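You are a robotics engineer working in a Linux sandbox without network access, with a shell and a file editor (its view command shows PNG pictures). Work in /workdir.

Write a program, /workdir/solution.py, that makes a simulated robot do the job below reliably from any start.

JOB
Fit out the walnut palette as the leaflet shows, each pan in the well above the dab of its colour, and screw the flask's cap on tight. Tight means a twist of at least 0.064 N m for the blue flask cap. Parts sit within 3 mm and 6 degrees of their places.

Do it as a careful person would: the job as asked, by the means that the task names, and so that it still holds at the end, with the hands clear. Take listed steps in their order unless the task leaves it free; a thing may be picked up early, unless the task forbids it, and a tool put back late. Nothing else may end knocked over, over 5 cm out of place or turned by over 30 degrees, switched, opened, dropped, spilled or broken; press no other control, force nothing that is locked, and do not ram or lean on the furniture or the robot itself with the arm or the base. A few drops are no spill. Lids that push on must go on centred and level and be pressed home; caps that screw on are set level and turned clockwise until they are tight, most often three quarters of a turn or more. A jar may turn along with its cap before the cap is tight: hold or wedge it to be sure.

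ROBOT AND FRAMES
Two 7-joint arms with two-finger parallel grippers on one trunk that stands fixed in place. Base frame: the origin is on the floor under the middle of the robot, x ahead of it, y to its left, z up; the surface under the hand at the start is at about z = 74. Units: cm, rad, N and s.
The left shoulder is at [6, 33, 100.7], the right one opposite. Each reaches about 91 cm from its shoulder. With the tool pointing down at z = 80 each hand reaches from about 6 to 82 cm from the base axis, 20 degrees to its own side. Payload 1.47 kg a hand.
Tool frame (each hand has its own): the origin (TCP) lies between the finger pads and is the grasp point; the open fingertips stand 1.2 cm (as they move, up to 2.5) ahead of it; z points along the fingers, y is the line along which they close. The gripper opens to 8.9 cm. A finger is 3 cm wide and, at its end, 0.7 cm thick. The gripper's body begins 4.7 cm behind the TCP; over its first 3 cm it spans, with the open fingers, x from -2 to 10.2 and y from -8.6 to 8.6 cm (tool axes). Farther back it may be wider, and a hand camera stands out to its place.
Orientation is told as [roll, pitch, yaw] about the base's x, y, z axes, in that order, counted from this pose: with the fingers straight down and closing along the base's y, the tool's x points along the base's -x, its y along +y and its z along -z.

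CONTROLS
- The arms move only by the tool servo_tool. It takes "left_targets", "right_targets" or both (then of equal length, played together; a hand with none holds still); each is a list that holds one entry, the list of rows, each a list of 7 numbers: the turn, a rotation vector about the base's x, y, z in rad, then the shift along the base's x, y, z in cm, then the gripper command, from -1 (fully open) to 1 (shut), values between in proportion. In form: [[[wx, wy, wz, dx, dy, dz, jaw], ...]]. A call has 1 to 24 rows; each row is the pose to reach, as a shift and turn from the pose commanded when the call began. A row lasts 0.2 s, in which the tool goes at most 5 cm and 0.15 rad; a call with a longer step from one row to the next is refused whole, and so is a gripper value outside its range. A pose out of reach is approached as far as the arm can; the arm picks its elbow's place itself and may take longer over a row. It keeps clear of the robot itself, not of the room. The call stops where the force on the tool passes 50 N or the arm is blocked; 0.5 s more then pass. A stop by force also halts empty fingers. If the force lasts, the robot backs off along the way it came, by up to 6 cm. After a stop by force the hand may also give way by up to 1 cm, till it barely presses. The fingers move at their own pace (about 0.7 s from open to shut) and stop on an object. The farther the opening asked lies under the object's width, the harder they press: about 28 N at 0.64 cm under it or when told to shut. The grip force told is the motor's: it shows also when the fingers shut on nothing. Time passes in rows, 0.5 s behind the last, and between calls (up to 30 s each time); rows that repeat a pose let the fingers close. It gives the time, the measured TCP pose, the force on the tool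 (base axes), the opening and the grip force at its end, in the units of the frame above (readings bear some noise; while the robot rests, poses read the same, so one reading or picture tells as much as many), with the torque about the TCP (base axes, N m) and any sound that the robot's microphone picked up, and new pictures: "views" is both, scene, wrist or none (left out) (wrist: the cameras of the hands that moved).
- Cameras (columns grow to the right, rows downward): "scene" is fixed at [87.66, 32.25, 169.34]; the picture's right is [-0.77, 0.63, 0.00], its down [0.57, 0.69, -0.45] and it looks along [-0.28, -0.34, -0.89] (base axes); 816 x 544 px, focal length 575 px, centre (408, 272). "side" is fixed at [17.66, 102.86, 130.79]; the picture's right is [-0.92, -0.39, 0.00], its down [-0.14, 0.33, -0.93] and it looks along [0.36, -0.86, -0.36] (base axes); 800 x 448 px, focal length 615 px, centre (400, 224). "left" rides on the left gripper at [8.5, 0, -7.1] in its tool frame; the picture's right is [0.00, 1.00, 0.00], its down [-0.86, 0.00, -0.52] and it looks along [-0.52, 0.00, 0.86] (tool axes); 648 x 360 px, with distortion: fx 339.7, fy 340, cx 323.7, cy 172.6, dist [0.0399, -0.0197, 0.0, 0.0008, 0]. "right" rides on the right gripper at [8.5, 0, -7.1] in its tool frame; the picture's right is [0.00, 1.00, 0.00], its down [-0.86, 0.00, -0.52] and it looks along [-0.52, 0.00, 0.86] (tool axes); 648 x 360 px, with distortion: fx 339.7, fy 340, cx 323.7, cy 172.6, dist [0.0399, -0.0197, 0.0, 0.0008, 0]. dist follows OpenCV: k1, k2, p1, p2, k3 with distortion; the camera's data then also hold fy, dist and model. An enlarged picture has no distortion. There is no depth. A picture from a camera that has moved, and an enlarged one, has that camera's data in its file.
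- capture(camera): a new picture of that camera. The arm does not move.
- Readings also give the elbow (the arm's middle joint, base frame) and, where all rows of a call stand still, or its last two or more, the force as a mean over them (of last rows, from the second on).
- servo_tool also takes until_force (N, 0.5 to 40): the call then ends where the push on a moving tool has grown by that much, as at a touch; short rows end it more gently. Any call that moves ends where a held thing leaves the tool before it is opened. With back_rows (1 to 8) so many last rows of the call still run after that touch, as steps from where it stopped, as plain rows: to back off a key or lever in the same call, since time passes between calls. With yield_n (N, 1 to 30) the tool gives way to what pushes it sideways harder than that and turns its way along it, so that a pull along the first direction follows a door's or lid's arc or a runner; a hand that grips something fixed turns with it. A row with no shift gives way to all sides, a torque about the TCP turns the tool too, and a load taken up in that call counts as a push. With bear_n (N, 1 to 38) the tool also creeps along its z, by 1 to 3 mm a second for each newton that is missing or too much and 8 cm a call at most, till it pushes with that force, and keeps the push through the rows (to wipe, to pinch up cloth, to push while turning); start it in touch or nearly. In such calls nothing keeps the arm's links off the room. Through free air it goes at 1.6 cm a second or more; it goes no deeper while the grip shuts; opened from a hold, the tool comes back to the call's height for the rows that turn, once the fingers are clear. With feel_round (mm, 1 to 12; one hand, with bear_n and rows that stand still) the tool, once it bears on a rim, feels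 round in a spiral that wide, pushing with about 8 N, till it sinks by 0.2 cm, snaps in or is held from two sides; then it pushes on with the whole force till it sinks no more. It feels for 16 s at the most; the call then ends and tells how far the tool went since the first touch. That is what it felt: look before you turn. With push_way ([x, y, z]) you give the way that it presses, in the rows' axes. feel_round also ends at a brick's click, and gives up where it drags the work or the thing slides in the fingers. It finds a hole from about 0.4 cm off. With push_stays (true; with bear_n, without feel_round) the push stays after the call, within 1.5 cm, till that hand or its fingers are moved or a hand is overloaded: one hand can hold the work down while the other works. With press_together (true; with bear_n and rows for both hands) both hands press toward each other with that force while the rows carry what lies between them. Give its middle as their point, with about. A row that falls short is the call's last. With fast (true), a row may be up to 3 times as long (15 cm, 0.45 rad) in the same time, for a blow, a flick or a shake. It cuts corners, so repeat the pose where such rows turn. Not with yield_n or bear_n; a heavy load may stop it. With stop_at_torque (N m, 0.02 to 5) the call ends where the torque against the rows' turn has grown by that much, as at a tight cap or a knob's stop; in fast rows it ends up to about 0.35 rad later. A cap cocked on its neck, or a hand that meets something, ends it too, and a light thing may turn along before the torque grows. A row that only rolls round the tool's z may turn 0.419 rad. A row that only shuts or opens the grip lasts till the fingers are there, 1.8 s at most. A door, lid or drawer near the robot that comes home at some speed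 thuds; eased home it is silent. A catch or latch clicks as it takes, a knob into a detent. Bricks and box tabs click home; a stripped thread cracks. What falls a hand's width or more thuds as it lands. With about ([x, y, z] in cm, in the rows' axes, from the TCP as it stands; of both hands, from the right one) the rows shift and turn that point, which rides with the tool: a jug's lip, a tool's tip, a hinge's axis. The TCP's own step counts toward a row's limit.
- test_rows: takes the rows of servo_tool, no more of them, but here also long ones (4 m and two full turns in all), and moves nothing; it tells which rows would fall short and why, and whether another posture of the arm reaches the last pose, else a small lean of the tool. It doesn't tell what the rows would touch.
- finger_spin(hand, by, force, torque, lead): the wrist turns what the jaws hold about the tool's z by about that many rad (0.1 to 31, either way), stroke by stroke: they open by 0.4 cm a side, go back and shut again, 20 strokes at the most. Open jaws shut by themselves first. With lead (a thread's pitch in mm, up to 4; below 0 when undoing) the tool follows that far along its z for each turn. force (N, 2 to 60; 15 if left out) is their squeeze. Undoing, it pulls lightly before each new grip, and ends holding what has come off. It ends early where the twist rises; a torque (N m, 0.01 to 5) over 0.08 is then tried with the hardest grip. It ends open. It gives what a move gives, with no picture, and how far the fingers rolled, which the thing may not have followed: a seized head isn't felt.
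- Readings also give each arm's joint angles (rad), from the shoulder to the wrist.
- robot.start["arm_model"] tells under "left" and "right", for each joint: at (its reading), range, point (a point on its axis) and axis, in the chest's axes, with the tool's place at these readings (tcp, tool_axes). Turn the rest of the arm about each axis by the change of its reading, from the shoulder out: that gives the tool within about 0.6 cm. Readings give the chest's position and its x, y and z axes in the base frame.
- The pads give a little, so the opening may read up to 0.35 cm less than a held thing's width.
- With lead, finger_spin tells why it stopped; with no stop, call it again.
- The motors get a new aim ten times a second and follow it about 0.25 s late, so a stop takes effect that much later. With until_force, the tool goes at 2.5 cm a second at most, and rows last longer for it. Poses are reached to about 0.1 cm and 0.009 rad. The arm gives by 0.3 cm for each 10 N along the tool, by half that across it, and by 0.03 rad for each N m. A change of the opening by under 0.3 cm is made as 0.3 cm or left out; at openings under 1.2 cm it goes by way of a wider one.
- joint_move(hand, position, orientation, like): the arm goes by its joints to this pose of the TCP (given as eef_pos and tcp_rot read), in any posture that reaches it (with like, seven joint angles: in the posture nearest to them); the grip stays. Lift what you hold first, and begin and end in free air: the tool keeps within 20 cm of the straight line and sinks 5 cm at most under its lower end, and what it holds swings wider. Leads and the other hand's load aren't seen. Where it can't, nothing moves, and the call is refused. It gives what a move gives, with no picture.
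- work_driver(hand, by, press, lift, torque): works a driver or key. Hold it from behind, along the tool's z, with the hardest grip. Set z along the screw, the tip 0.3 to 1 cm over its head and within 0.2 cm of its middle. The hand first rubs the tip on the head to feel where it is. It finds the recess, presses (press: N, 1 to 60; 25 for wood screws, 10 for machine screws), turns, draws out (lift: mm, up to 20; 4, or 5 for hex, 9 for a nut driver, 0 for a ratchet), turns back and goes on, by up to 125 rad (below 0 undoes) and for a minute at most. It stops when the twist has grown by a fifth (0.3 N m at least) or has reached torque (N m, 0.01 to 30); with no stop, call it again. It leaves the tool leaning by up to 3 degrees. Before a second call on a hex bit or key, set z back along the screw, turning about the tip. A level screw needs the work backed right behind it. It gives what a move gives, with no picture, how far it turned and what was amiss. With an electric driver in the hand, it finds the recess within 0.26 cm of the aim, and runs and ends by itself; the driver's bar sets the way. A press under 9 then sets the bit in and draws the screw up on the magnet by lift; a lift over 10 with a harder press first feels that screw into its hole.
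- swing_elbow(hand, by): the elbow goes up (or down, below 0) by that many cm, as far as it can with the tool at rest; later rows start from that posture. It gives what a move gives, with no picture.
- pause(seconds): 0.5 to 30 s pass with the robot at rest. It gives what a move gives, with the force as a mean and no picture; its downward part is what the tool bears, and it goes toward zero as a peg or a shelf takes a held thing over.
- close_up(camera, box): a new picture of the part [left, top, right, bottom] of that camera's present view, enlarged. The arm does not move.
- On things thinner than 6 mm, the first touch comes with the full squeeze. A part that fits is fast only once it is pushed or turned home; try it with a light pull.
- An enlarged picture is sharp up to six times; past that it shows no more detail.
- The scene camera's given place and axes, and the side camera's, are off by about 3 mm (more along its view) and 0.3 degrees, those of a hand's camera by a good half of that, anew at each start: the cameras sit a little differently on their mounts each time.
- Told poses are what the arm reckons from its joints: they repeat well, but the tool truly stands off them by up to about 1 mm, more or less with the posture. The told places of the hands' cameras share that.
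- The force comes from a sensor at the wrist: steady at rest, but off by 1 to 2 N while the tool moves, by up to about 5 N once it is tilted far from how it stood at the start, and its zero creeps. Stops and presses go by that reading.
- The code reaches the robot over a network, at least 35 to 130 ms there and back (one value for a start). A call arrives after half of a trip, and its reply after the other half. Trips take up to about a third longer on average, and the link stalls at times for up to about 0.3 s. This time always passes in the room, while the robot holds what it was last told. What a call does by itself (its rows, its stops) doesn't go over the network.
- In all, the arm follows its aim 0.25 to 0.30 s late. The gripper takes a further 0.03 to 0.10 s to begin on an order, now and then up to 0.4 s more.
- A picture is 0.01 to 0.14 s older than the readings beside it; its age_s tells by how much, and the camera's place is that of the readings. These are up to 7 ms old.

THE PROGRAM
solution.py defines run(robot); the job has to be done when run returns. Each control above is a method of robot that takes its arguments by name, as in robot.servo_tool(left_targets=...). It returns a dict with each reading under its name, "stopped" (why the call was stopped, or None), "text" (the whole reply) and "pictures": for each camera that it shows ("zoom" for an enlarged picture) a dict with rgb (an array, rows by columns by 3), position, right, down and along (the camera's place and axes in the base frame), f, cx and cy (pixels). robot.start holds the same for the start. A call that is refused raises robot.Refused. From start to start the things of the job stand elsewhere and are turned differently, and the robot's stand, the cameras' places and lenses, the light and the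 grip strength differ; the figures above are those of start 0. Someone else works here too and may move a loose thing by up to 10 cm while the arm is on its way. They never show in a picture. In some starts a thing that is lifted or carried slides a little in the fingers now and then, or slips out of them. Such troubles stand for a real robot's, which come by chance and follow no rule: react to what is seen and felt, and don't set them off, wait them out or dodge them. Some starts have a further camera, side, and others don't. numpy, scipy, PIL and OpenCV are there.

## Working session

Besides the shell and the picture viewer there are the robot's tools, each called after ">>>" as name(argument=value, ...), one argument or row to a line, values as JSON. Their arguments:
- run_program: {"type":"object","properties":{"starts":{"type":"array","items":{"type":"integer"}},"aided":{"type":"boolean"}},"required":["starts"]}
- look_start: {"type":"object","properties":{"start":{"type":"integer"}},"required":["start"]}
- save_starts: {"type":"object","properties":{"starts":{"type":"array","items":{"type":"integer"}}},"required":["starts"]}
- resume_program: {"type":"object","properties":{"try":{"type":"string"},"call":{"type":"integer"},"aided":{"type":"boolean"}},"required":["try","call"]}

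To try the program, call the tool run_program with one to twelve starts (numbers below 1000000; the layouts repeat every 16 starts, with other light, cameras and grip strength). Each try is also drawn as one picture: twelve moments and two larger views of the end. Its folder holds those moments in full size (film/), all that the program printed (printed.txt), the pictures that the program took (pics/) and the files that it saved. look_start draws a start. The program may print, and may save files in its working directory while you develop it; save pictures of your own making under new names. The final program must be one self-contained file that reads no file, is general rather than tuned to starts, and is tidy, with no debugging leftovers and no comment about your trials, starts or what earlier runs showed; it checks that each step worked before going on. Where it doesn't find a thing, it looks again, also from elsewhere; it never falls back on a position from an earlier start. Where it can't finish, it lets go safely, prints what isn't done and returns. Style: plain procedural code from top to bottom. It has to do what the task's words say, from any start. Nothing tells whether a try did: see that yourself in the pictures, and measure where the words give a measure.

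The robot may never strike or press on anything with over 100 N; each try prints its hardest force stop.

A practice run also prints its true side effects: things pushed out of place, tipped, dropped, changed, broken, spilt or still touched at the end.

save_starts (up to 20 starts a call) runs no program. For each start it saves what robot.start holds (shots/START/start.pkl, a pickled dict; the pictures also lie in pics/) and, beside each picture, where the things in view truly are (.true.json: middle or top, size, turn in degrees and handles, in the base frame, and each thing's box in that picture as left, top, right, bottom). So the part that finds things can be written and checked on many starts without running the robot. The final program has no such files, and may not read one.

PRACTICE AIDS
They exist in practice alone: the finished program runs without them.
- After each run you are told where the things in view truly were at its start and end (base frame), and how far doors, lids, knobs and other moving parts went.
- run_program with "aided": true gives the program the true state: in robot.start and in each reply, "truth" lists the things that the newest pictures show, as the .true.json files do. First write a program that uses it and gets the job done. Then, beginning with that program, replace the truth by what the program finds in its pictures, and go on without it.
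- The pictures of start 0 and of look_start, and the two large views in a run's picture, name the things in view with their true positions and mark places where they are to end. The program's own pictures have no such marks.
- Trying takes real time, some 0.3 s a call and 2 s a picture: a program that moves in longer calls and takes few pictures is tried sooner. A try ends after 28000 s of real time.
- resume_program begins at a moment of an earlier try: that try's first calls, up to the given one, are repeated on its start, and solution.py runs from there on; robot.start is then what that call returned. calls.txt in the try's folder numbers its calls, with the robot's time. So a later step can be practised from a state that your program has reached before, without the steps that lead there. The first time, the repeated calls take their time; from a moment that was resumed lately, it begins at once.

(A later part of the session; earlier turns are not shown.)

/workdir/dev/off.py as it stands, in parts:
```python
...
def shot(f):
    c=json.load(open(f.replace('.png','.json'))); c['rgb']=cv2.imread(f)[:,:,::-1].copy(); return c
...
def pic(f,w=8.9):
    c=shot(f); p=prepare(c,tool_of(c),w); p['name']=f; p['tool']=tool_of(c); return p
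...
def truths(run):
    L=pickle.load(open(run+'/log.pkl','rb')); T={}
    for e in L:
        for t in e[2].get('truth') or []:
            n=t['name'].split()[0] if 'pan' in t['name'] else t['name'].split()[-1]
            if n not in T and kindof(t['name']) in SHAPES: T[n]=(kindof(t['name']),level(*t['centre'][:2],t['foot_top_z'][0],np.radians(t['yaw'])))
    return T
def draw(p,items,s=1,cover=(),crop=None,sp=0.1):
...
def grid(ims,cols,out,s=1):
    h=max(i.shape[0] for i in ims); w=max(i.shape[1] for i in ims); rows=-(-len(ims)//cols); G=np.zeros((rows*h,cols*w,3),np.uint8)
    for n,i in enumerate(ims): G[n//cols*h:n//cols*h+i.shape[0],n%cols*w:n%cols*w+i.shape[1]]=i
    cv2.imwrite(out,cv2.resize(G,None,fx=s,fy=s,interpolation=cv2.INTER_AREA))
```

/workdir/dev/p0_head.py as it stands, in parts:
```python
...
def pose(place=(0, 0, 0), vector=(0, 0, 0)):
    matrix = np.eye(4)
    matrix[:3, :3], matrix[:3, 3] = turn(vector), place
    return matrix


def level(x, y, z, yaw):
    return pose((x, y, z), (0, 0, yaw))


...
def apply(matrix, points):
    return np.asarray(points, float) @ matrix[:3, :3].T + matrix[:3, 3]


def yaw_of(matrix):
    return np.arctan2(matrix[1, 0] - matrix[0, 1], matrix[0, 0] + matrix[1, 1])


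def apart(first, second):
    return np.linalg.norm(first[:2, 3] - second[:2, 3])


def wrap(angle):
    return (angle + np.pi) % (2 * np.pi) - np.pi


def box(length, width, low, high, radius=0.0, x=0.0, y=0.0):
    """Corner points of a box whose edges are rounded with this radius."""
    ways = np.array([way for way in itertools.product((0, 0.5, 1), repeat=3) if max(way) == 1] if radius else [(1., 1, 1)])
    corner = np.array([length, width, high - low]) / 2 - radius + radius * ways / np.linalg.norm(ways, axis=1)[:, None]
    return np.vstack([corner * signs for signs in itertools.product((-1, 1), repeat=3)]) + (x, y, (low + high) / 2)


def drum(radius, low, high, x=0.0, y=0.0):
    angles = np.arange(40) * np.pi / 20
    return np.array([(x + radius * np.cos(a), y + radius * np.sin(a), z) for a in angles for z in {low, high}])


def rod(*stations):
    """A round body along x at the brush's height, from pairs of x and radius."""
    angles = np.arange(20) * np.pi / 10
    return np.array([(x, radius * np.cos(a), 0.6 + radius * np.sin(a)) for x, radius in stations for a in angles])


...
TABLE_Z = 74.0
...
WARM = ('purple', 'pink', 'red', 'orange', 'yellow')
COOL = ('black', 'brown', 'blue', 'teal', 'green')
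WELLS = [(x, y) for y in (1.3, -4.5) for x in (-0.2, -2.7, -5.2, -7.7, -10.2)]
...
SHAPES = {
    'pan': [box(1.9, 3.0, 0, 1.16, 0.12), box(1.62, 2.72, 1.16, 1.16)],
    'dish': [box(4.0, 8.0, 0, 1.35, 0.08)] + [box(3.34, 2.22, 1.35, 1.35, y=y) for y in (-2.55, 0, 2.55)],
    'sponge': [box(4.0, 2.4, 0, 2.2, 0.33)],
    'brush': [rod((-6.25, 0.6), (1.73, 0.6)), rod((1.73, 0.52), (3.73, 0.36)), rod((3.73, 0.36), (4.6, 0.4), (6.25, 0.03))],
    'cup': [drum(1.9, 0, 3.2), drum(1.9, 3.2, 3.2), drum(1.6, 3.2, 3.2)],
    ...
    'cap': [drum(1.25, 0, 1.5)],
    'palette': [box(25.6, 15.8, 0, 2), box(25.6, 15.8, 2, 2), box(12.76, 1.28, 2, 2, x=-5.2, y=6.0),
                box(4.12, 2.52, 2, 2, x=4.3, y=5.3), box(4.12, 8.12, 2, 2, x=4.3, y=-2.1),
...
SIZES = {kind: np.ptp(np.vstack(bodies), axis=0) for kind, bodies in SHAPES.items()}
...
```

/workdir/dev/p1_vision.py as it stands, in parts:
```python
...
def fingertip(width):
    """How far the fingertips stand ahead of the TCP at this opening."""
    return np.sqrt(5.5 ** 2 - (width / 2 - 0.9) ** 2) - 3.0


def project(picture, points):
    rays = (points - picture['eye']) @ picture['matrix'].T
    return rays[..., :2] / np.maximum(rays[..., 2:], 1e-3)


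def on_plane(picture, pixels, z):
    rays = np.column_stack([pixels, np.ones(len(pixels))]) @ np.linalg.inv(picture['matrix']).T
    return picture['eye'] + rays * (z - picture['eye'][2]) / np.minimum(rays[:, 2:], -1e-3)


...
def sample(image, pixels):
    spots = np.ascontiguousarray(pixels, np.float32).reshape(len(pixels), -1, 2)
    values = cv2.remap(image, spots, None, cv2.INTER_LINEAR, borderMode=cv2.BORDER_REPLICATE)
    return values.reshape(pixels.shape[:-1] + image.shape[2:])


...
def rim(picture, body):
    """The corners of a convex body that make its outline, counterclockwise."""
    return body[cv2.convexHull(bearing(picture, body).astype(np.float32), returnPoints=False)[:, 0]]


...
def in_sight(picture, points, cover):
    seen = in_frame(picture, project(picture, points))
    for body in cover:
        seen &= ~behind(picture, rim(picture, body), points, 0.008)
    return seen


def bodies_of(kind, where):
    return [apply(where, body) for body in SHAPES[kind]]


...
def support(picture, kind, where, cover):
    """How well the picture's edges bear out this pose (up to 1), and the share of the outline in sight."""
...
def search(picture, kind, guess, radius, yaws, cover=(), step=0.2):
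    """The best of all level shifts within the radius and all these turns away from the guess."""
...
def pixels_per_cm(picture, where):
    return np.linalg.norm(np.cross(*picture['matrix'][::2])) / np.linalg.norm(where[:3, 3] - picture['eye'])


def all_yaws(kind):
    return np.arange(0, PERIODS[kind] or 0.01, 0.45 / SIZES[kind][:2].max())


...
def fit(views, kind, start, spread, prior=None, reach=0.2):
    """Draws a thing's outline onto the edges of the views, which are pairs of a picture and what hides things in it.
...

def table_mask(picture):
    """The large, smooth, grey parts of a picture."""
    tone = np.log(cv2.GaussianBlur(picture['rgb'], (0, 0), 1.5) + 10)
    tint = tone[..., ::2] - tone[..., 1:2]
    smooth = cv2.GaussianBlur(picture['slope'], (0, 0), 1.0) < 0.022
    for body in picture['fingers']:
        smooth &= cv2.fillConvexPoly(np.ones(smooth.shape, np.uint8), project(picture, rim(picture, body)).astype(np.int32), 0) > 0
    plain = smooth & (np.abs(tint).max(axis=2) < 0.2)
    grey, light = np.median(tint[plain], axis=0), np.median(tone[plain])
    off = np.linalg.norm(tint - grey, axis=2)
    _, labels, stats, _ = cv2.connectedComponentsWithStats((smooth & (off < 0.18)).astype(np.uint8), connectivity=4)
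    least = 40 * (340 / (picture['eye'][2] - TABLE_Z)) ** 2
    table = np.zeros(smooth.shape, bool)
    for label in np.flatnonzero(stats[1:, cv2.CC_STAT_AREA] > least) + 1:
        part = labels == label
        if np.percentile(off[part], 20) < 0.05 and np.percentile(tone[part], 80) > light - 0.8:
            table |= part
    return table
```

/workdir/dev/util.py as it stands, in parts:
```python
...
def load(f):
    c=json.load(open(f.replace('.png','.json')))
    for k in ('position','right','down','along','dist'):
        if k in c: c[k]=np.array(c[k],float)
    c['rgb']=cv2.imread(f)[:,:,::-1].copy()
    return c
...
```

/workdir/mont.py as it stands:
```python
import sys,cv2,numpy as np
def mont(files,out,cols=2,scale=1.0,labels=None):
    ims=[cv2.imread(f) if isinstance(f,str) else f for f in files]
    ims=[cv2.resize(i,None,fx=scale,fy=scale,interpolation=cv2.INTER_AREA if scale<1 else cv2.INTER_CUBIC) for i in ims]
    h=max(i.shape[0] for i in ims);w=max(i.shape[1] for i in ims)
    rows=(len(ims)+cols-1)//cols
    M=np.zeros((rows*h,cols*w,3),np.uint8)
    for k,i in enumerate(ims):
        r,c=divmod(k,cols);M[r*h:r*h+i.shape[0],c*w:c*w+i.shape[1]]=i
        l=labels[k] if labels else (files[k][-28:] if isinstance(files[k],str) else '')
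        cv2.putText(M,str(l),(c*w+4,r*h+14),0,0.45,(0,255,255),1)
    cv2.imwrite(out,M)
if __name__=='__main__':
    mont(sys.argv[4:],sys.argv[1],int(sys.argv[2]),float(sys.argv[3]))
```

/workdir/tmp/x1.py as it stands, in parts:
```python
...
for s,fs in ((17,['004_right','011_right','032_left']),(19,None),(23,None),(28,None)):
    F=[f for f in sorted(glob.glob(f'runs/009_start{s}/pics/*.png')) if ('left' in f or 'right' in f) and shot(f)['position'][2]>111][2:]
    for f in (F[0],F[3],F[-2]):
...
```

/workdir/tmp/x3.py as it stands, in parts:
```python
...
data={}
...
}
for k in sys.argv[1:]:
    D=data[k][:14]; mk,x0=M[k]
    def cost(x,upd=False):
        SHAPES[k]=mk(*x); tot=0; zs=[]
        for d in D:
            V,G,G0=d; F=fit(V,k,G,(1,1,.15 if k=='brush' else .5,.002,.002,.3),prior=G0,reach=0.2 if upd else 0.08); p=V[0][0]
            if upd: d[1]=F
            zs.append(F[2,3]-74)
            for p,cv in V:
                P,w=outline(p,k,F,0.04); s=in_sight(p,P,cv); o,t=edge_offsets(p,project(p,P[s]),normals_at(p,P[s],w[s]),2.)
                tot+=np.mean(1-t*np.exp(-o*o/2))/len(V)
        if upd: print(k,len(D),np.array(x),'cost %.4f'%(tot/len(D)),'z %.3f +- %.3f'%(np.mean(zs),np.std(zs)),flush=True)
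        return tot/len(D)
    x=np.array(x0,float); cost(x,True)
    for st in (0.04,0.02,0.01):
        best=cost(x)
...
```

View /workdir/tmp/a.png

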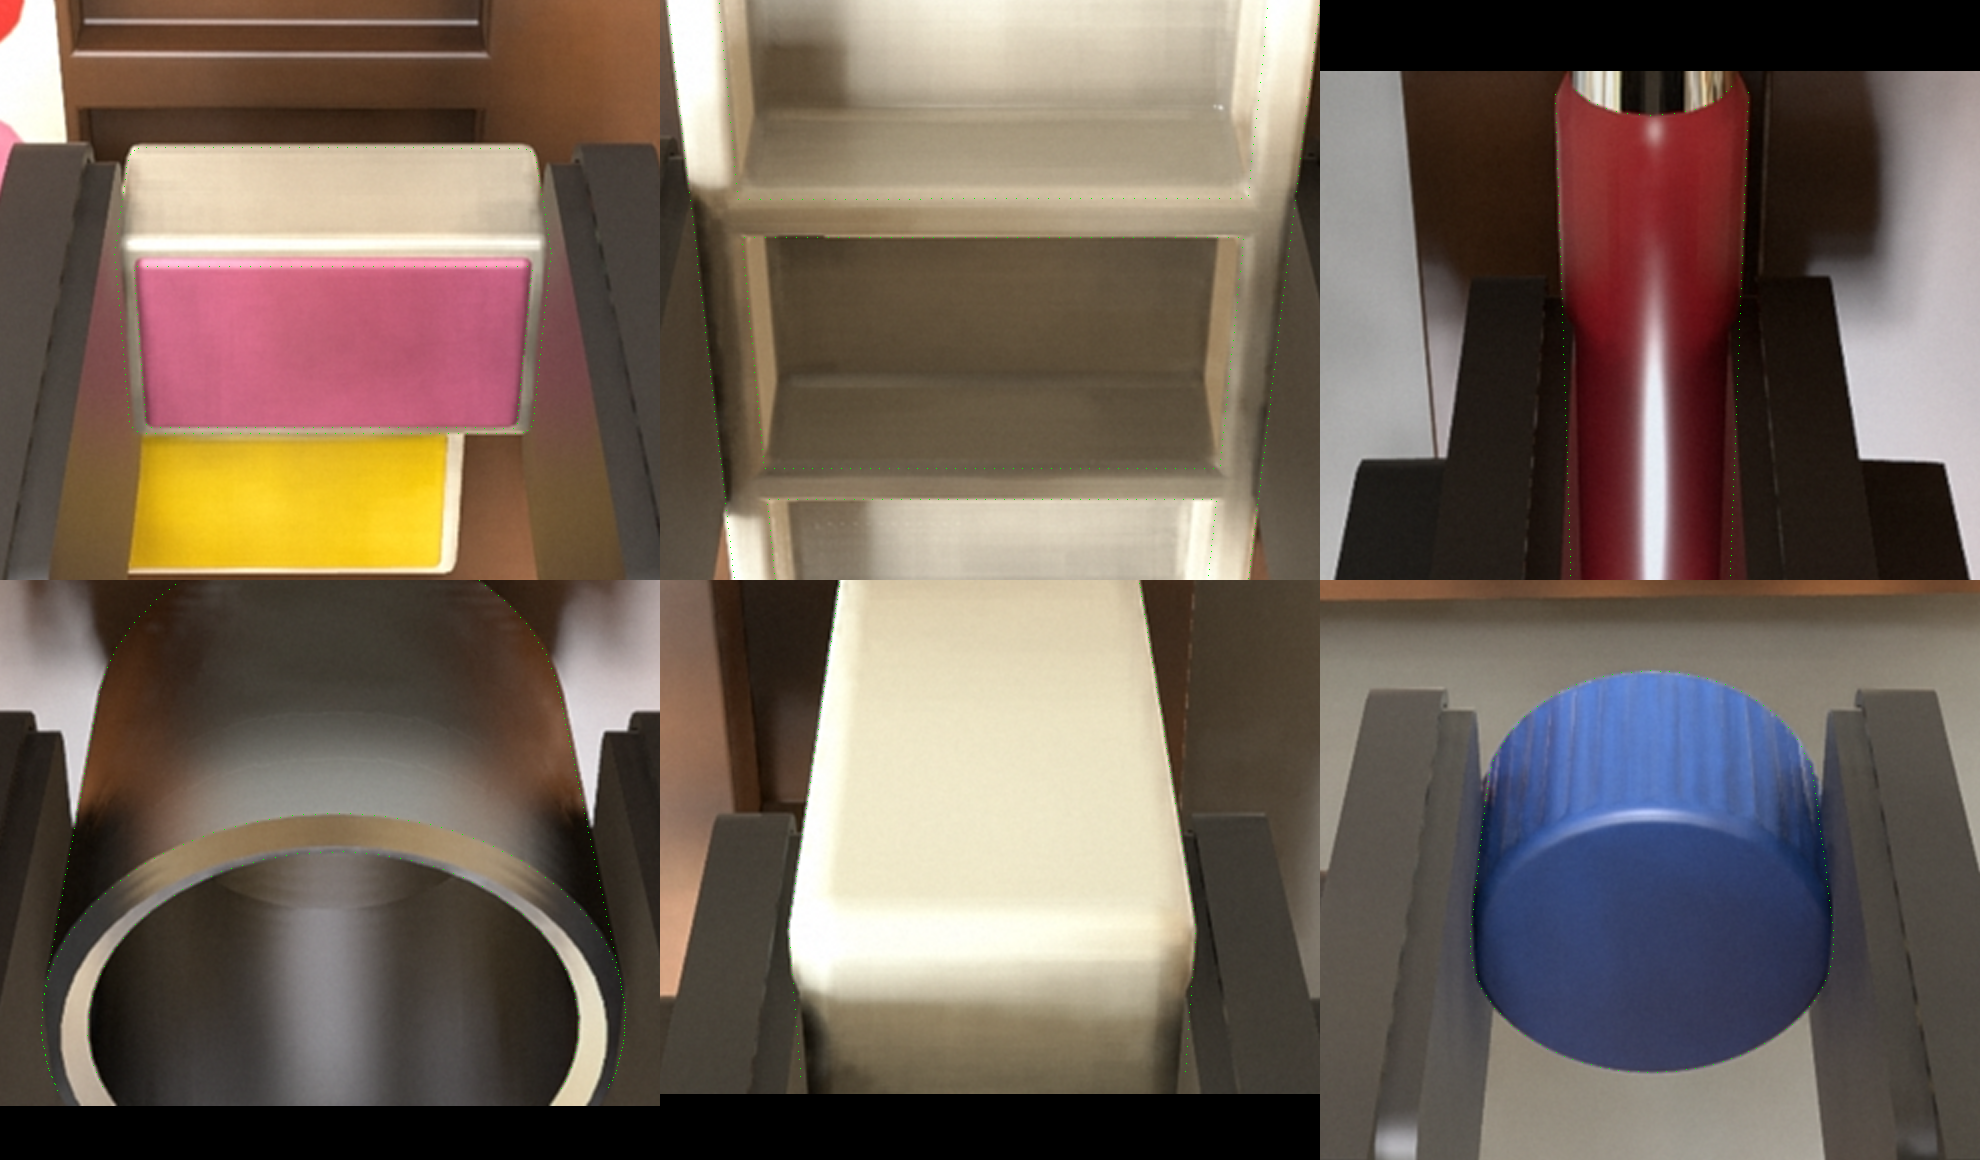

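```bash
cd /workdir && python3 - <<'E'
s=open('tmp/x3.py').read()
i=s.index("M={"); j=s.index("for k in sys.argv[1:]:\n    D=")
s=s[:i]+'''
for k,n,z,g,w,rel in (('pan','010','012',.7,3.0,0),('pan','045','046',.7,3.0,0),('pan','027','028',.7,3.0,0),('dish','062','063',.7,4,np.pi/2),('sponge','078','079',1,2.4,0),('brush','094','095',.2,1.1,np.pi),('cup','108','109',1.6,3.8,0),('flask','123','124',3.2,2.4,np.pi/2),('cap','138','139',.4,2.5,0)):
    if k not in sys.argv[1:]: continue
    p=pic(f'runs/006_start0/pics/{n}_right.png',w); q=pic(f'runs/006_start0/pics/{z}_zoom.png',w)
    tl=p['tool']; W=level(*tl[:2,3],tl[2,3]-fingertip(w)-g+.2,yaw_of(tl@np.diag([-1,1,-1,1]))+rel)
    if k=='brush': W=W@pose((1.5,0,0))
    sc,G=search(p,k,W,0.6,[0],step=0.05)
    for _ in range(1 if k in('pan','cap') else 3): data[k].insert(0,[[(q,[]),(p,[])],G,G])
def cake(a,b,h,t,r): return np.vstack([box(a,b,h,h,0)]+[box(a,b,t-.4,t,r)[box(a,b,t-.4,t,r)[:,2]>t-.2]])
M={
'pan':(lambda h,r,a,b,t,r2:[box(1.9,3,0,h,r),cake(a,b,h,t,r2)],[1.1,.1,1.62,2.72,1.2,.06]),
'dish':(lambda r,a,b,c,h,h2:[box(4,8,0,h,r)]+[box(a,b,h2,h2,y=y) for y in(-c,0,c)],[.12,3.34,2.22,2.55,1.4,1.36]),
'sponge':(lambda r,h,w:[box(4,w,0,h,r)],[.33,2.2,2.4]),
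'cup':(lambda r0,h1,a,b,h,r1:[np.vstack([drum(r0,0,0),drum(r1,.3,.3),drum(1.9,h1,h1),drum(a,h,h)]),drum(b,h,h)],[1.8,3.1,1.8,1.6,3.2,1.88]),
'flask':(lambda h,r,n,t,w:[box(w,4.4,0,h,r),drum(n,h,t),drum(n,t,t)],[5.2,.3,.85,6.4,2.4]),
'cap':(lambda h,r,h2:[np.vstack([drum(1.25,0,h),drum(r,h2,h2)])],[1.4,1.15,1.5]),
'brush':(lambda r0,ra,rb,rc,r1,x1,r2,x2,r3,x3,r4,rt,x0:[rod((x0,r0),(-5,ra),(-2,rb),(0.8,rc),(x1,r1)),rod((x1,r2),(x2,r3)),rod((x2,r3),(x3,r4),(6.25,rt))],[.45,.5,.56,.6,.58,1.73,.52,3.73,.36,4.6,.4,.03,-6.25]),
}
'''+s[j:]
s=s.replace("(1,1,.15 if k=='brush' else .5,.002,.002,.3)","(1,1,.15 if k=='brush' else .5,.002 if G0[2,3]<75 else .02,.002 if G0[2,3]<75 else .02,.3)").replace("zs.append(F[2,3]-74)","zs.append(F[2,3]-G0[2,3])").replace("flush=True","np.array(zs[:3]),flush=True").replace("data[k][:14]","data[k][:12]").replace("(0.04,0.02,0.01)","(0.04,0.02)")
open('tmp/x3.py','w').write(s)
E
grep -h -A6 '"travel brush"' shots/0/pics/000_scene.true.json | tr -d ' \n' | cut -c1-300; echo
export OMP_NUM_THREADS=1 OPENBLAS_NUM_THREADS=1; (python3 tmp/x3.py pan dish sponge cap flask > tmp/o1 2>&1 &  python3 tmp/x3.py cup brush > tmp/o2 2>&1; wait); cat tmp/o1 tmp/o2
```

```text
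{"time_s":0.0,"things":[{"name":"walnutpalette","centre":[61.3,-14.7,75.0],"size":[25.6,15.8,2.0],"yaw":-90.0,"tilt":0,"foot_top_z":[74.0,76.0],"box":[283,177,433,319]},{"name":"yellowwholepan","centre":[56.8,5.1,74.6],"size":[1.9,3.0,1.2],"yaw":-3.0,"tilt":0,"foot_top_z":[74.0,75.2],"box":[435,296,

pan 12 [1.1  0.1  1.62 2.72 1.2  0.06] cost 0.1645 z -0.004 +- 0.198 [-0.033 -0.016  0.038]
pan 12 [1.18 0.1  1.62 2.72 1.2  0.06] cost 0.1391 z -0.100 +- 0.177 [-0.168 -0.107 -0.023]
pan 12 [1.18 0.1  1.62 2.72 1.22 0.06] cost 0.1391 z -0.097 +- 0.178 [-0.191 -0.139 -0.046]
dish 12 [0.12 3.34 2.22 2.55 1.4  1.36] cost 0.2210 z -0.065 +- 0.132 [-0.023 -0.023 -0.023]
dish 12 [0.12 3.34 2.22 2.55 1.4  1.36] cost 0.2207 z -0.065 +- 0.132 [-0.022 -0.022 -0.022]
dish 12 [0.12 3.34 2.24 2.55 1.42 1.36] cost 0.2156 z -0.085 +- 0.132 [-0.034 -0.034 -0.034]
sponge 9 [0.33 2.2  2.4 ] cost 0.2348 z 0.018 +- 0.150 [-0.057 -0.057 -0.057]
sponge 9 [0.33 2.2  2.4 ] cost 0.2331 z 0.025 +- 0.147 [-0.034 -0.034 -0.034]
sponge 9 [0.33 2.2  2.4 ] cost 0.2309 z 0.031 +- 0.144 [-0.017 -0.017 -0.017]
cap 3 [1.4  1.15 1.5 ] cost 0.3711 z 0.256 +- 0.150 [0.057 0.29  0.42 ]
cap 3 [1.4  1.19 1.5 ] cost 0.3681 z 0.241 +- 0.170 [0.013 0.29  0.421]
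cap 3 [1.4  1.19 1.5 ] cost 0.3665 z 0.231 +- 0.159 [0.014 0.29  0.39 ]
flask 11 [5.2  0.3  0.85 6.4  2.4 ] cost 0.1529 z -0.014 +- 0.162 [0.041 0.041 0.041]
flask 11 [5.2  0.34 0.85 6.4  2.4 ] cost 0.1510 z 0.053 +- 0.156 [0.082 0.082 0.082]
flask 11 [5.2  0.32 0.85 6.4  2.4 ] cost 0.1496 z 0.019 +- 0.159 [0.061 0.061 0.061]
cup 12 [1.8  3.1  1.8  1.6  3.2  1.88] cost 0.3908 z 0.053 +- 0.146 [0.029 0.029 0.029]
cup 12 [1.84 3.22 1.8  1.6  3.2  1.92] cost 0.2657 z -0.039 +- 0.143 [-0.014 -0.014 -0.014]
cup 12 [1.86 3.22 1.8  1.6  3.2  1.92] cost 0.2584 z -0.049 +- 0.146 [-0.008 -0.008 -0.008]
brush 12 [ 0.45  0.5   0.56  0.6   0.58  1.73  0.52  3.73  0.36  4.6   0.4   0.03 -6.25] cost 0.4608 z 0.132 +- 0.070 [0.062 0.062 0.062]
brush 12 [ 0.57  0.5   0.56  0.6   0.58  1.69  0.52  3.77  0.36  4.6   0.4   0.03 -6.25] cost 0.3869 z 0.035 +- 0.150 [0.015 0.015 0.015]
brush 12 [ 0.59  0.5   0.56  0.58  0.6   1.73  0.52  3.77  0.36  4.66  0.4   0.03 -6.29] cost 0.3801 z -0.057 +- 0.153 [-0.043 -0.043 -0.043]
```

```bash
cd /workdir && python3 - <<'E'
s=open('dev/p0_head.py').read()
i=s.index("    'pan': [box"); j=s.index("    'palette': [box")
s=s[:i]+"""    'pan': [box(1.9, 3.0, 0, 1.14, 0.1), box(1.62, 2.72, 1.14, 1.18)],
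    'dish': [box(4.0, 8.0, 0, 1.4, 0.12)] + [box(3.34, 2.22, 1.36, 1.36, y=y) for y in (-2.55, 0, 2.55)],
    'sponge': [box(4.0, 2.4, 0, 2.2, 0.33)],
    'brush': [rod((-6.25, 0.48), (-2, 0.56), (1.73, 0.6)), rod((1.73, 0.52), (3.75, 0.36)),
              rod((3.75, 0.36), (4.6, 0.4), (6.25, 0.03))],
    'cup': [drum(1.9, 0, 3.2), drum(1.82, 3.2, 3.2), drum(1.6, 3.2, 3.2)],
    'flask': [box(2.4, 4.4, 0, 5.2, 0.31), drum(0.85, 5.2, 6.4), drum(0.85, 6.4, 6.4)],
    'cap': [np.vstack([drum(1.25, 0, 1.45), drum(1.15, 1.55, 1.55)])],
"""+s[j:]
open('dev/p0_head.py','w').write(s)
s=open('dev/p1_vision.py').read()
s=s.replace("def table_mask(picture):\n    \"\"\"The large, smooth, grey parts of a picture.\"\"\"","def find_table(picture):\n    \"\"\"Marks the large, smooth, grey parts of a picture, and notes their colour as its white.\"\"\"")
s=s.replace("""    smooth = cv2.GaussianBlur(picture['slope'], (0, 0), 1.0) < 0.022
    for body in picture['fingers']:
        smooth &= cv2.fillConvexPoly(np.ones(smooth.shape, np.uint8), project(picture, rim(picture, body)).astype(np.int32), 0) > 0
""","""    picture['open'] = ~painted(picture, picture['fingers'])
    smooth = (cv2.GaussianBlur(picture['slope'], (0, 0), 1.0) < 0.022) & picture['open']
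""")
s=s.replace("    return table\n","    picture['table'], picture['white'] = table, np.exp([grey[0], 0, grey[1]])\n")
s=s.replace("def find_table","""def painted(picture, bodies):
    mask = np.zeros(picture['rgb'].shape[:2], np.uint8)
    for body in bodies:
        pixels = project(picture, rim(picture, body))
        if np.abs(pixels).max() < 1e4:
            cv2.fillConvexPoly(mask, (pixels * 8).round().astype(np.int32), 1, shift=3)
    return mask > 0


def find_table""")
s=s.replace("""    for body in cover:
        pixels = project(picture, rim(picture, body))
        if np.abs(pixels).max() < 1e4:
            cv2.fillConvexPoly(field, pixels.round().astype(np.int32), (0, 0))
    field[[0, -1]] = field[:, [0, -1]] = 0""","    field[painted(picture, cover)] = field[[0, -1]] = field[:, [0, -1]] = 0")
open('dev/p1_vision.py','w').write(s)
E
cat > tmp/x5.py <<'E'
exec(open('/workdir/dev/off.py').read())
rows=[]
for run in sorted(glob.glob('runs/009_*')):
    T=truths(run)
    for f in sorted(glob.glob(run+'/pics/*t.png')):
        if '/00' in f and int(f.split('/')[-1][:3])<3: continue
        p=pic(f); find_table(p)
        for n,(k,W) in T.items():
            if k=='palette':
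                if support(p,k,W,p['fingers'])[1]<.4: continue
                F=fit([(p,p['fingers'])],k,search(p,k,W,.6,[-.01,0,.01])[1],(1,1,.2,.003,.003,.1))
                for nm,(x,y) in zip(WARM+COOL,WELLS):
                    P=apply(F,[(x+a,y-2.15+b,2) for a in(-.3,0,.3) for b in(-.1,0,.1)]); Q=apply(F,[(x+a,y-2.15+b,2) for a in(-1.15,1.15) for b in(-.15,0,.15)])
                    if in_sight(p,np.vstack([P,Q]),p['fingers']).all(): rows.append(dict(run=run[-2:],f=f,n='dab_'+nm,rgb=np.median(sample(p['rgb'],project(p,P)),0),ref=np.median(sample(p['rgb'],project(p,Q)),0),white=p['white'],sup=support(p,k,F,p['fingers'])[0],ppc=pixels_per_cm(p,F)))
                continue
            if support(p,k,W,p['fingers'])[1]<.95: continue
            F=fit([(p,p['fingers'])],k,search(p,k,W,.6,[0],step=.1)[1],(1,1,.1,.003,.003,.1))
            P=apply(F,[(a,b,SIZES[k][2]) for a in(-.4,0,.4) for b in(-.8,-.4,0,.4,.8)])
            Q=apply(F,[(2.9*np.cos(a),2.9*np.sin(a),0) for a in np.arange(0,6.28,.2)])
            rows.append(dict(run=run[-2:],f=f,n=n,rgb=np.median(sample(p['rgb'],project(p,P)),0),ref=np.median(sample(p['rgb'],project(p,Q)),0),white=p['white'],sup=support(p,k,F,p['fingers'])[0],ppc=pixels_per_cm(p,F)))
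pickle.dump(rows,open('tmp/col.pkl','wb'))
for n in sorted(set(r['n'] for r in rows)):
    R=[r for r in rows if r['n']==n]; c=np.array([r['rgb']/r['white']/(r['ref']/r['white']).mean() for r in R])
    a=c[:,0]-(c[:,1]+c[:,2])/2; b=(c[:,1]-c[:,2])*.866; h=np.arctan2(b,a); h0=np.arctan2(np.median(b),np.median(a)); h=np.degrees(h0+wrap(h-h0))
    q=lambda v,f='%.2f':' '.join(f%x for x in np.percentile(v,[0,10,50,90,100]))
    print('%-10s %3d'%(n,len(R)),'hue',q(h,'%4.0f'),'| sat',q(np.ptp(c,axis=1)/c.max(1)),'| val',q(c.max(1)),'| sup',q([r['sup'] for r in R]) if 'dab' not in n or 'red' in n else '')
E
python3 tmp/x5.py
```

```text
black       62 hue -119  -93    2   25   36 | sat 0.01 0.02 0.04 0.09 0.13 | val 0.37 0.43 0.57 0.69 0.74 | sup 0.50 0.60 0.70 0.80 0.88
blue        46 hue -137 -133 -130 -129 -128 | sat 0.35 0.43 0.62 0.71 0.72 | val 1.06 1.22 1.48 1.59 1.62 | sup 0.60 0.63 0.75 0.86 0.92
brown       63 hue   12   16   19   21   22 | sat 0.25 0.28 0.46 0.58 0.63 | val 0.96 1.00 1.03 1.06 1.09 | sup 0.62 0.68 0.74 0.83 0.90
brush       48 hue  -23   -7   -4   -1    2 | sat 0.17 0.32 0.57 0.65 0.69 | val 0.94 1.01 1.14 1.23 1.41 | sup 0.71 0.72 0.77 0.85 0.90
cup         49 hue -150 -112   11   33   46 | sat 0.01 0.02 0.06 0.15 0.27 | val 0.34 0.41 0.62 1.07 2.20 | sup 0.59 0.65 0.74 0.81 0.88
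dab_black   65 hue -137  -49   22   33   46 | sat 0.02 0.02 0.07 0.16 0.29 | val 0.20 0.24 0.36 0.57 0.68 | sup 
dab_blue    63 hue -135 -132 -131 -129 -126 | sat 0.29 0.39 0.54 0.65 0.69 | val 0.64 0.69 0.83 0.96 1.06 | sup 
dab_brown   65 hue    7   17   20   22   24 | sat 0.14 0.26 0.46 0.57 0.63 | val 0.51 0.52 0.65 0.79 0.88 | sup 
dab_green   58 hue   94  106  109  113  121 | sat 0.18 0.31 0.46 0.56 0.58 | val 0.60 0.62 0.75 0.92 1.32 | sup 
dab_orange  59 hue   22   23   28   50   95 | sat 0.09 0.20 0.53 0.72 0.80 | val 0.87 0.90 0.94 0.98 1.07 | sup 
dab_pink    62 hue -142 -104  -30  -15  -10 | sat 0.05 0.11 0.28 0.40 0.46 | val 0.88 0.90 0.95 1.01 1.11 | sup 
dab_purple  62 hue  -99  -87  -82  -77  -71 | sat 0.24 0.28 0.43 0.53 0.56 | val 0.54 0.61 0.74 0.89 1.07 | sup 
dab_red     62 hue  -10   -1    1    2    5 | sat 0.22 0.34 0.59 0.73 0.76 | val 0.74 0.81 0.87 0.93 1.03 | sup 0.67 0.72 0.81 0.85 0.87
dab_teal    61 hue  165  172  174  177  186 | sat 0.22 0.33 0.51 0.61 0.67 | val 0.64 0.65 0.77 0.92 1.00 | sup 
dab_yellow  56 hue   47   49   59   73  131 | sat 0.03 0.15 0.48 0.69 0.81 | val 0.93 0.98 1.00 1.06 1.55 | sup 
dish        52 hue -135   30   37  174  217 | sat 0.00 0.02 0.06 0.13 0.21 | val 0.95 1.12 1.26 1.51 1.76 | sup 0.64 0.68 0.80 0.94 0.95
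flask       46 hue -320 -313 -154 -138 -118 | sat 0.00 0.02 0.07 0.13 0.16 | val 1.35 1.62 1.92 2.19 2.36 | sup 0.58 0.68 0.83 0.89 0.91
green       62 hue  108  111  112  115  117 | sat 0.25 0.38 0.52 0.59 0.63 | val 1.03 1.14 1.18 1.24 1.31 | sup 0.57 0.66 0.76 0.86 0.91
orange      65 hue   18   23   27   43   71 | sat 0.08 0.26 0.52 0.72 0.85 | val 1.08 1.21 1.49 1.80 2.15 | sup 0.58 0.66 0.75 0.86 0.92
pink        66 hue -152 -111  -44  -26  -19 | sat 0.05 0.13 0.25 0.40 0.47 | val 1.06 1.26 1.50 1.79 1.88 | sup 0.55 0.64 0.74 0.85 0.93
purple      58 hue  -93  -91  -88  -86  -78 | sat 0.30 0.37 0.48 0.57 0.59 | val 1.10 1.20 1.27 1.32 1.36 | sup 0.61 0.65 0.73 0.88 0.91
red         60 hue   -6   -3   -0    1    1 | sat 0.25 0.36 0.60 0.74 0.76 | val 1.03 1.12 1.39 1.61 1.76 | sup 0.65 0.67 0.75 0.84 0.93
sponge      58 hue   39   41   44   54   63 | sat 0.34 0.48 0.62 0.69 0.71 | val 1.31 1.45 1.74 1.97 2.09 | sup 0.74 0.91 0.94 0.96 0.98
teal        48 hue  178  179  179  183  187 | sat 0.36 0.40 0.59 0.66 0.68 | val 1.15 1.20 1.26 1.30 1.34 | sup 0.61 0.66 0.73 0.85 0.94
yellow      56 hue   49   52   65   90  210 | sat 0.02 0.10 0.38 0.67 0.84 | val 1.07 1.18 1.47 1.81 2.07 | sup 0.52 0.67 0.77 0.86 0.94
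```

```bash
cd /workdir && cat > tmp/x6.py <<'E'
import pickle,numpy as np
from scipy.optimize import minimize,linear_sum_assignment
np.set_printoptions(precision=2,suppress=True,linewidth=200)
rows=pickle.load(open('tmp/col.pkl','rb'))
N=('purple','pink','red','orange','yellow','black','brown','blue','teal','green')
GL=np.array([0,.02,.05,.1,.16,.25,.4,.6,.9])[:,None,None]; SC=np.exp(np.linspace(-.3,.3,13))[None,:,None]
def cost(v,r,ground):
    v=np.array(v); lev=(r['ref']/r['white']).mean()
    pred=lev*r['white']*SC*((np.abs(v)**2.2+GL)/(ground**2.2+GL))**(1/2.2)
    pred=np.minimum(pred,250)
    return (np.linalg.norm(pred-np.minimum(r['rgb'],250),axis=2)/lev*ground+0.25*np.abs(np.log(SC[...,0]))).min()
V={}
for n in N+('sponge',):
    R=[r for r in rows if r['n']==n]; c=np.array([r['rgb']/r['white']/(r['ref']/r['white']).mean() for r in R])*.45
    sat=np.ptp(c,axis=1) if n!='black' else -c.mean(1); v=c[np.argsort(-sat)[:6]].mean(0)
    v=minimize(lambda v:np.mean([cost(v,r,.45) for r in R]),v,method='Nelder-Mead',options=dict(xatol=.005,fatol=1e-4)).x; V[n]=np.abs(v).round(2)
    print(n,V[n],np.percentile([cost(V[n],r,.45) for r in R],[50,90,100]))
for pre,g in (('',.45),('dab_',.85),('dab_',.95)):
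    bad=[];tot=0;marg=[]
    for run in sorted(set(r['run'] for r in rows)):
        C=np.zeros((10,10))
        for i,n in enumerate(N):
            R=[r for r in rows if r['n']==pre+n and r['run']==run]
            for r in R:
                c=np.array([cost(V[m],r,g) for m in N]); tot+=1
                if c.argmin()!=i: bad.append((run,n,N[c.argmin()],round(c[i]-c.min(),2)))
                C[i]+=c/len(R)
        marg.append(min(np.delete(C[i],i).min()-C[i,i] for i in range(10)))
    print(pre,g,tot,len(bad),bad[:8],np.array(marg))
E
python3 tmp/x6.py
```

```text
purple [0.43 0.26 0.58] [0.02 0.03 0.04]
pink [0.82 0.5  0.64] [0.01 0.04 0.12]
red [0.73 0.2  0.2 ] [0.02 0.03 0.04]
orange [0.86 0.49 0.2 ] [0.02 0.04 0.12]
yellow [0.91 0.83 0.21] [0.03 0.05 0.09]
black [0.18 0.17 0.17] [0.02 0.03 0.04]
brown [0.47 0.29 0.19] [0.02 0.02 0.03]
blue [0.21 0.31 0.7 ] [0.02 0.03 0.04]
teal [0.21 0.58 0.58] [0.02 0.03 0.04]
green [0.28 0.54 0.22] [0.02 0.03 0.04]
sponge [0.87 0.69 0.28] [0.04 0.06 0.08]
 0.45 586 11 [('19', 'orange', 'yellow', np.float64(0.01)), ('19', 'orange', 'yellow', np.float64(0.01)), ('19', 'yellow', 'pink', np.float64(0.04)), ('20', 'orange', 'yellow', np.float64(0.01)), ('20', 'orange', 'yellow', np.float64(0.0)), ('20', 'yellow', 'green', np.float64(0.04)), ('23', 'yellow', 'orange', np.float64(0.0)), ('28', 'orange', 'yellow', np.float64(0.01))] [0.08 0.1  0.01 0.05 0.09 0.09 0.05 0.07 0.06 0.01 0.04 0.04]
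dab_ 0.85 613 21 [('17', 'pink', 'red', np.float64(0.01)), ('19', 'pink', 'purple', np.float64(0.01)), ('19', 'orange', 'yellow', np.float64(0.03)), ('19', 'orange', 'yellow', np.float64(0.01)), ('19', 'orange', 'yellow', np.float64(0.04)), ('19', 'yellow', 'orange', np.float64(0.0)), ('19', 'brown', 'orange', np.float64(0.05)), ('19', 'brown', 'orange', np.float64(0.08))] [ 0.02  0.04 -0.02  0.04  0.03  0.03  0.05  0.03  0.05  0.05  0.05  0.05]
dab_ 0.95 613 42 [('19', 'pink', 'purple', np.float64(0.01)), ('19', 'pink', 'purple', np.float64(0.02)), ('19', 'orange', 'yellow', np.float64(0.02)), ('19', 'orange', 'yellow', np.float64(0.04)), ('19', 'orange', 'yellow', np.float64(0.06)), ('19', 'yellow', 'orange', np.float64(0.0)), ('19', 'brown', 'orange', np.float64(0.12)), ('19', 'brown', 'red', np.float64(0.0))] [ 0.05  0.06 -0.06  0.01  0.04  0.04  0.04  0.04  0.02 -0.01  0.04  0.03]
```

```bash
cd /workdir && cat >> dev/p0_head.py <<'E'

# Colours on a scale where the table is a grey of 0.45.
COLOURS = {'purple': (0.43, 0.26, 0.58), 'pink': (0.82, 0.5, 0.64), 'red': (0.73, 0.2, 0.2), 'orange': (0.86, 0.49, 0.2),
           'yellow': (0.91, 0.83, 0.21), 'black': (0.18, 0.17, 0.17), 'brown': (0.47, 0.29, 0.19), 'blue': (0.21, 0.31, 0.7),
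           'teal': (0.21, 0.58, 0.58), 'green': (0.28, 0.54, 0.22), 'sponge': (0.87, 0.69, 0.28), 'cap': (0.15, 0.27, 0.58),
           'brush': (0.55, 0.15, 0.15), 'dish': (0.62, 0.61, 0.59), 'flask': (0.84, 0.84, 0.83), 'cup': (0.35, 0.35, 0.35)}
KINDS = {name: 'pan' if name in WARM + COOL else name for name in COLOURS}
E
cat > dev/p2_find.py <<'E'


# ---------------------------------------------------------------- finding things

ON_TABLE = (1.0, 1.0, 0.1, 0.003, 0.003, 0.3)


def colour_at(picture, points):
    return np.median(sample(picture['rgb'], project(picture, points)), axis=0)


def colour_misfit(picture, seen, beside, ground, name):
    """How far a colour seen is from the named one, allowing for glare and overexposure, next to a grey of known shade."""
    light = (beside / picture['white']).mean()
    glare = np.array([0, 0.02, 0.05, 0.1, 0.16, 0.25, 0.4, 0.6, 0.9])[:, None, None]
    gain = np.linspace(-0.3, 0.3, 13)[:, None]
    expected = light * picture['white'] * np.exp(gain) * ((np.power(COLOURS[name], 2.2) + glare) / (ground ** 2.2 + glare)) ** (1 / 2.2)
    misfit = np.linalg.norm(np.minimum(expected, 250) - np.minimum(seen, 250), axis=2) * ground / light
    return (misfit + 0.25 * np.abs(gain.T)).min()


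def judge(picture, kind, where):
    """For every part of this kind: how well it explains what the picture shows at this pose. None if out of sight."""
    edges, share = support(picture, kind, where, picture['fingers'])
    if share < 0.8:
        return None
    shape = painted(picture, bodies_of(kind, where))
    distance = cv2.distanceTransform((~shape).astype(np.uint8), cv2.DIST_L2, 3)
    around = (distance > 5) & (distance < 8) & picture['open']
    table = around & picture['table']
    beside = np.median(picture['rgb'][table if table.any() else picture['table']], axis=0)
    patch = np.array([(x, y, SIZES[kind][2]) for x in (-0.4, 0, 0.4) for y in (-0.7, -0.3, 0, 0.3, 0.7)])
    if kind == 'brush':
        patch = np.array([(x, 0, 0.6) for x in np.arange(-5.5, 1.5, 0.5)])
    seen = colour_at(picture, apply(where, patch))
    merit = edges - 0.5 * max(0.0, 0.85 - table.sum() / max(around.sum(), 1)) - 0.5 * picture['table'][shape].mean()
    misfits = {name: colour_misfit(picture, seen, beside, 0.45, name) for name in KINDS if KINDS[name] == kind}
    return {name: merit - (0.3 if kind in ('cup', 'dish') else 2) * min(misfit, 0.25) for name, misfit in misfits.items()}


def sightings(picture, kinds):
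    """Kinds and poses that may explain the patches which break the table's grey."""
    mask = cv2.morphologyEx((~picture['table'] & picture['open']).astype(np.uint8), cv2.MORPH_OPEN, np.ones((5, 5), np.uint8))
    _, _, stats, middles = cv2.connectedComponentsWithStats(mask, connectivity=4)
    found = []
    for area, middle in zip(stats[1:, cv2.CC_STAT_AREA], middles[1:]):
        for kind in kinds:
            x, y, _ = on_plane(picture, [middle], TABLE_Z + SIZES[kind][2] / 2)[0]
            guess = level(x, y, TABLE_Z, 0)
            expected = cv2.dilate(painted(picture, bodies_of(kind, guess)).astype(np.uint8), np.ones((5, 5), np.uint8)).sum()
            if not (0.55 * expected < area < 2.6 * expected and pixels_per_cm(picture, guess) > 4.5):
                continue
            score, where = search(picture, kind, guess, 1.2, all_yaws(kind), picture['fingers'])
            if score > 0.35:
                where = fit([(picture, picture['fingers'])], kind, where, ON_TABLE)
                merits = judge(picture, kind, where)
                if merits and max(merits.values()) > 0.3:
                    found.append((max(merits.values()), kind, where))
    return found
E
cat > tmp/x7.py <<'E'
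exec(open('/workdir/dev/off.py').read())
out={}
for run in sorted(glob.glob('runs/009_*'))[int(sys.argv[1])::2]:
    T=truths(run); t=time.time()
    P=[pic(f) for f in sorted(glob.glob(run+'/pics/*t.png')) if shot(f)['position'][2]>112 and int(f.split('/')[-1][:3])>2]
    S=[]
    for p in P: find_table(p); S+=sightings(p,[k for k in SHAPES if k!='palette'])
    S.sort(key=lambda a:-a[0]); C=[]
    for m,k,W in S:
        if any(k==k2 and apart(W,W2)<1.5 for _,k2,W2 in C): continue
        C.append((m,k,W))
    res=[]
    for m,k,W in C:
        J=[]
        for p in P:
            if support(p,k,W,p['fingers'])[1]<.8 or pixels_per_cm(p,W)<4.5: continue
            F=fit([(p,p['fingers'])],k,search(p,k,W,.6,[0],p['fingers'])[1],ON_TABLE); j=judge(p,k,F)
            if j: J.append(j)
        if not J: continue
        A={n:np.mean([j[n] for j in J]) for n in J[0]}; n=max(A,key=A.get)
        tr=[a for a in T if T[a][0]==k and apart(T[a][1],W)<1]
        res.append((tr[0] if tr else '-',n,A[n],m,len(J),W[:2,3],sorted(round(j[n],2) for j in J)))
    miss=[n for n in T if n!='palette' and n not in [r[0] for r in res]]
    print(run[-2:],len(P),'%.0fs'%(time.time()-t),'missing',miss,[T[n][1][:2,3] for n in miss],'wrong',[r[:2] for r in res if r[0]!='-' and r[0]!=r[1]])
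    print('   lowest true',[(r[0],'%.2f'%r[2],r[4]) for r in sorted([r for r in res if r[0]!='-'],key=lambda r:r[2])[:3]],'few',[r[0] for r in res if r[0]!='-' and r[4]<2])
    print('   false',[(r[1],'%.2f'%r[2],r[4],'%.0f,%.0f'%tuple(r[5])) for r in sorted([r for r in res if r[0]=='-'],key=lambda r:-r[2])[:5]])
E
export OMP_NUM_THREADS=1 OPENBLAS_NUM_THREADS=1; (python3 tmp/x7.py 0 > tmp/o1 2>&1 &  python3 tmp/x7.py 1 > tmp/o2 2>&1; wait); cat tmp/o1 tmp/o2
```

```text
17 8 17s missing ['cup'] [array([ 75.7, -48.6])] wrong []
   lowest true [('brush', '0.60', 3), ('flask', '0.60', 3), ('black', '0.63', 5)] few []
   false [('cap', '0.84', 5, '65,-25'), ('sponge', '0.51', 4, '51,36'), ('red', '0.50', 4, '67,34'), ('brown', '0.37', 5, '59,30'), ('blue', '0.33', 5, '66,-25')]
19 8 14s missing [] [] wrong []
   lowest true [('yellow', '0.44', 3), ('brush', '0.55', 3), ('black', '0.60', 2)] few []
   false [('cap', '0.84', 6, '52,-7'), ('black', '0.42', 1, '69,49'), ('green', '0.40', 2, '69,57'), ('black', '0.37', 2, '61,47'), ('cap', '0.36', 3, '55,32')]
21 8 14s missing [] [] wrong []
   lowest true [('brush', '0.59', 3), ('cup', '0.62', 5), ('black', '0.62', 5)] few []
   false [('cap', '0.81', 6, '74,-1'), ('red', '0.58', 1, '72,55'), ('black', '0.52', 1, '65,49'), ('cap', '0.32', 4, '40,26'), ('cup', '0.27', 5, '54,-27')]
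26 8 12s missing [] [] wrong []
   lowest true [('brush', '0.60', 3), ('flask', '0.64', 5), ('cup', '0.64', 5)] few []
   false [('cap', '0.84', 3, '38,-19'), ('red', '0.54', 2, '68,55'), ('black', '0.35', 2, '60,49'), ('cup', '0.33', 3, '60,-33'), ('cap', '0.33', 2, '33,13')]
28 8 14s missing [] [] wrong []
   lowest true [('brush', '0.53', 3), ('red', '0.63', 3), ('teal', '0.65', 4)] few []
   false [('cap', '0.83', 3, '67,-13'), ('red', '0.52', 2, '67,55'), ('black', '0.40', 2, '51,48'), ('black', '0.36', 2, '59,50'), ('sponge', '0.35', 2, '58,57')]
30 8 14s missing ['flask'] [array([60.2, 13.2])] wrong []
   lowest true [('black', '0.52', 5), ('brush', '0.52', 6), ('blue', '0.54', 3)] few []
   false [('cap', '0.83', 3, '66,-43'), ('sponge', '0.47', 2, '50,51'), ('black', '0.40', 4, '59,45'), ('black', '0.39', 1, '66,48'), ('blue', '0.35', 3, '66,-43')]
18 8 15s missing [] [] wrong []
   lowest true [('brush', '0.52', 5), ('green', '0.56', 5), ('flask', '0.57', 3)] few []
   false [('cap', '0.76', 4, '52,-30'), ('red', '0.60', 3, '72,39'), ('sponge', '0.48', 4, '56,42'), ('brown', '0.36', 4, '65,35'), ('blue', '0.27', 4, '52,-30')]
20 8 15s missing [] [] wrong []
   lowest true [('brush', '0.52', 3), ('brown', '0.61', 1), ('black', '0.62', 6)] few ['brown']
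   false [('cap', '0.86', 3, '77,-41'), ('red', '0.53', 3, '72,34'), ('sponge', '0.47', 3, '56,37'), ('brown', '0.39', 5, '64,30'), ('dish', '0.38', 4, '43,-32')]
23 8 14s missing ['flask'] [array([69.4, -4.7])] wrong []
   lowest true [('cup', '0.60', 4), ('brush', '0.63', 3), ('yellow', '0.63', 4)] few []
   false [('cap', '0.83', 6, '42,0'), ('red', '0.54', 2, '67,55'), ('cup', '0.41', 4, '45,-17'), ('black', '0.38', 2, '59,49'), ('cap', '0.35', 4, '43,26')]
27 8 14s missing [] [] wrong []
   lowest true [('black', '0.56', 4), ('flask', '0.57', 4), ('brush', '0.57', 3)] few []
   false [('cap', '0.75', 5, '55,-20'), ('red', '0.62', 1, '71,54'), ('black', '0.50', 1, '64,49'), ('sponge', '0.45', 2, '55,56'), ('yellow', '0.40', 2, '64,57')]
29 8 15s missing [] [] wrong [('yellow', 'pink')]
   lowest true [('yellow', '0.43', 2), ('brush', '0.58', 3), ('pink', '0.63', 6)] few ['flask']
   false [('cap', '0.83', 4, '40,-32'), ('black', '0.43', 5, '59,30'), ('sponge', '0.42', 4, '50,37'), ('red', '0.41', 4, '67,34'), ('cap', '0.41', 4, '75,11')]
31 8 15s missing [] [] wrong []
   lowest true [('brush', '0.50', 2), ('cup', '0.54', 4), ('black', '0.63', 5)] few []
   false [('cap', '0.69', 3, '66,-41'), ('sponge', '0.49', 4, '55,41'), ('black', '0.38', 3, '63,42'), ('black', '0.37', 3, '56,34'), ('brown', '0.36', 4, '64,35')]
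```

```bash
cd /workdir && cat > tmp/x8.py <<'E'
exec(open('/workdir/dev/off.py').read())
ims=[]
for s,n in ((17,'cup'),(30,'flask'),(23,'flask'),(29,'yellow'),(19,'yellow')):
    run=f'runs/009_start{s}'; T=truths(run); k,W=T[n]; row=[]
    for f in sorted(glob.glob(run+'/pics/*t.png')):
        if shot(f)['position'][2]<112 or int(f.split('/')[-1][:3])<3: continue
        p=pic(f)
        if support(p,k,W,p['fingers'])[1]<.3: continue
        find_table(p); F=fit([(p,p['fingers'])],k,search(p,k,W,.6,[0],p['fingers'])[1],ON_TABLE); j=judge(p,k,F)
        p['rgb'][p['table']]*=[.8,1,1]
        im=draw(p,[],2,crop=(W[:3,3]+[0,0,2],120,90)).copy(); cv2.putText(im,'%.2f'%j[n] if j else 'x',(2,14),0,.5,(0,255,255)); row.append(im)
    ims+=(row+[np.zeros((1,1,3),np.uint8)]*6)[:6]
grid(ims,6,'tmp/a.png')
E
python3 tmp/x8.py
```

```text
(no output)
```

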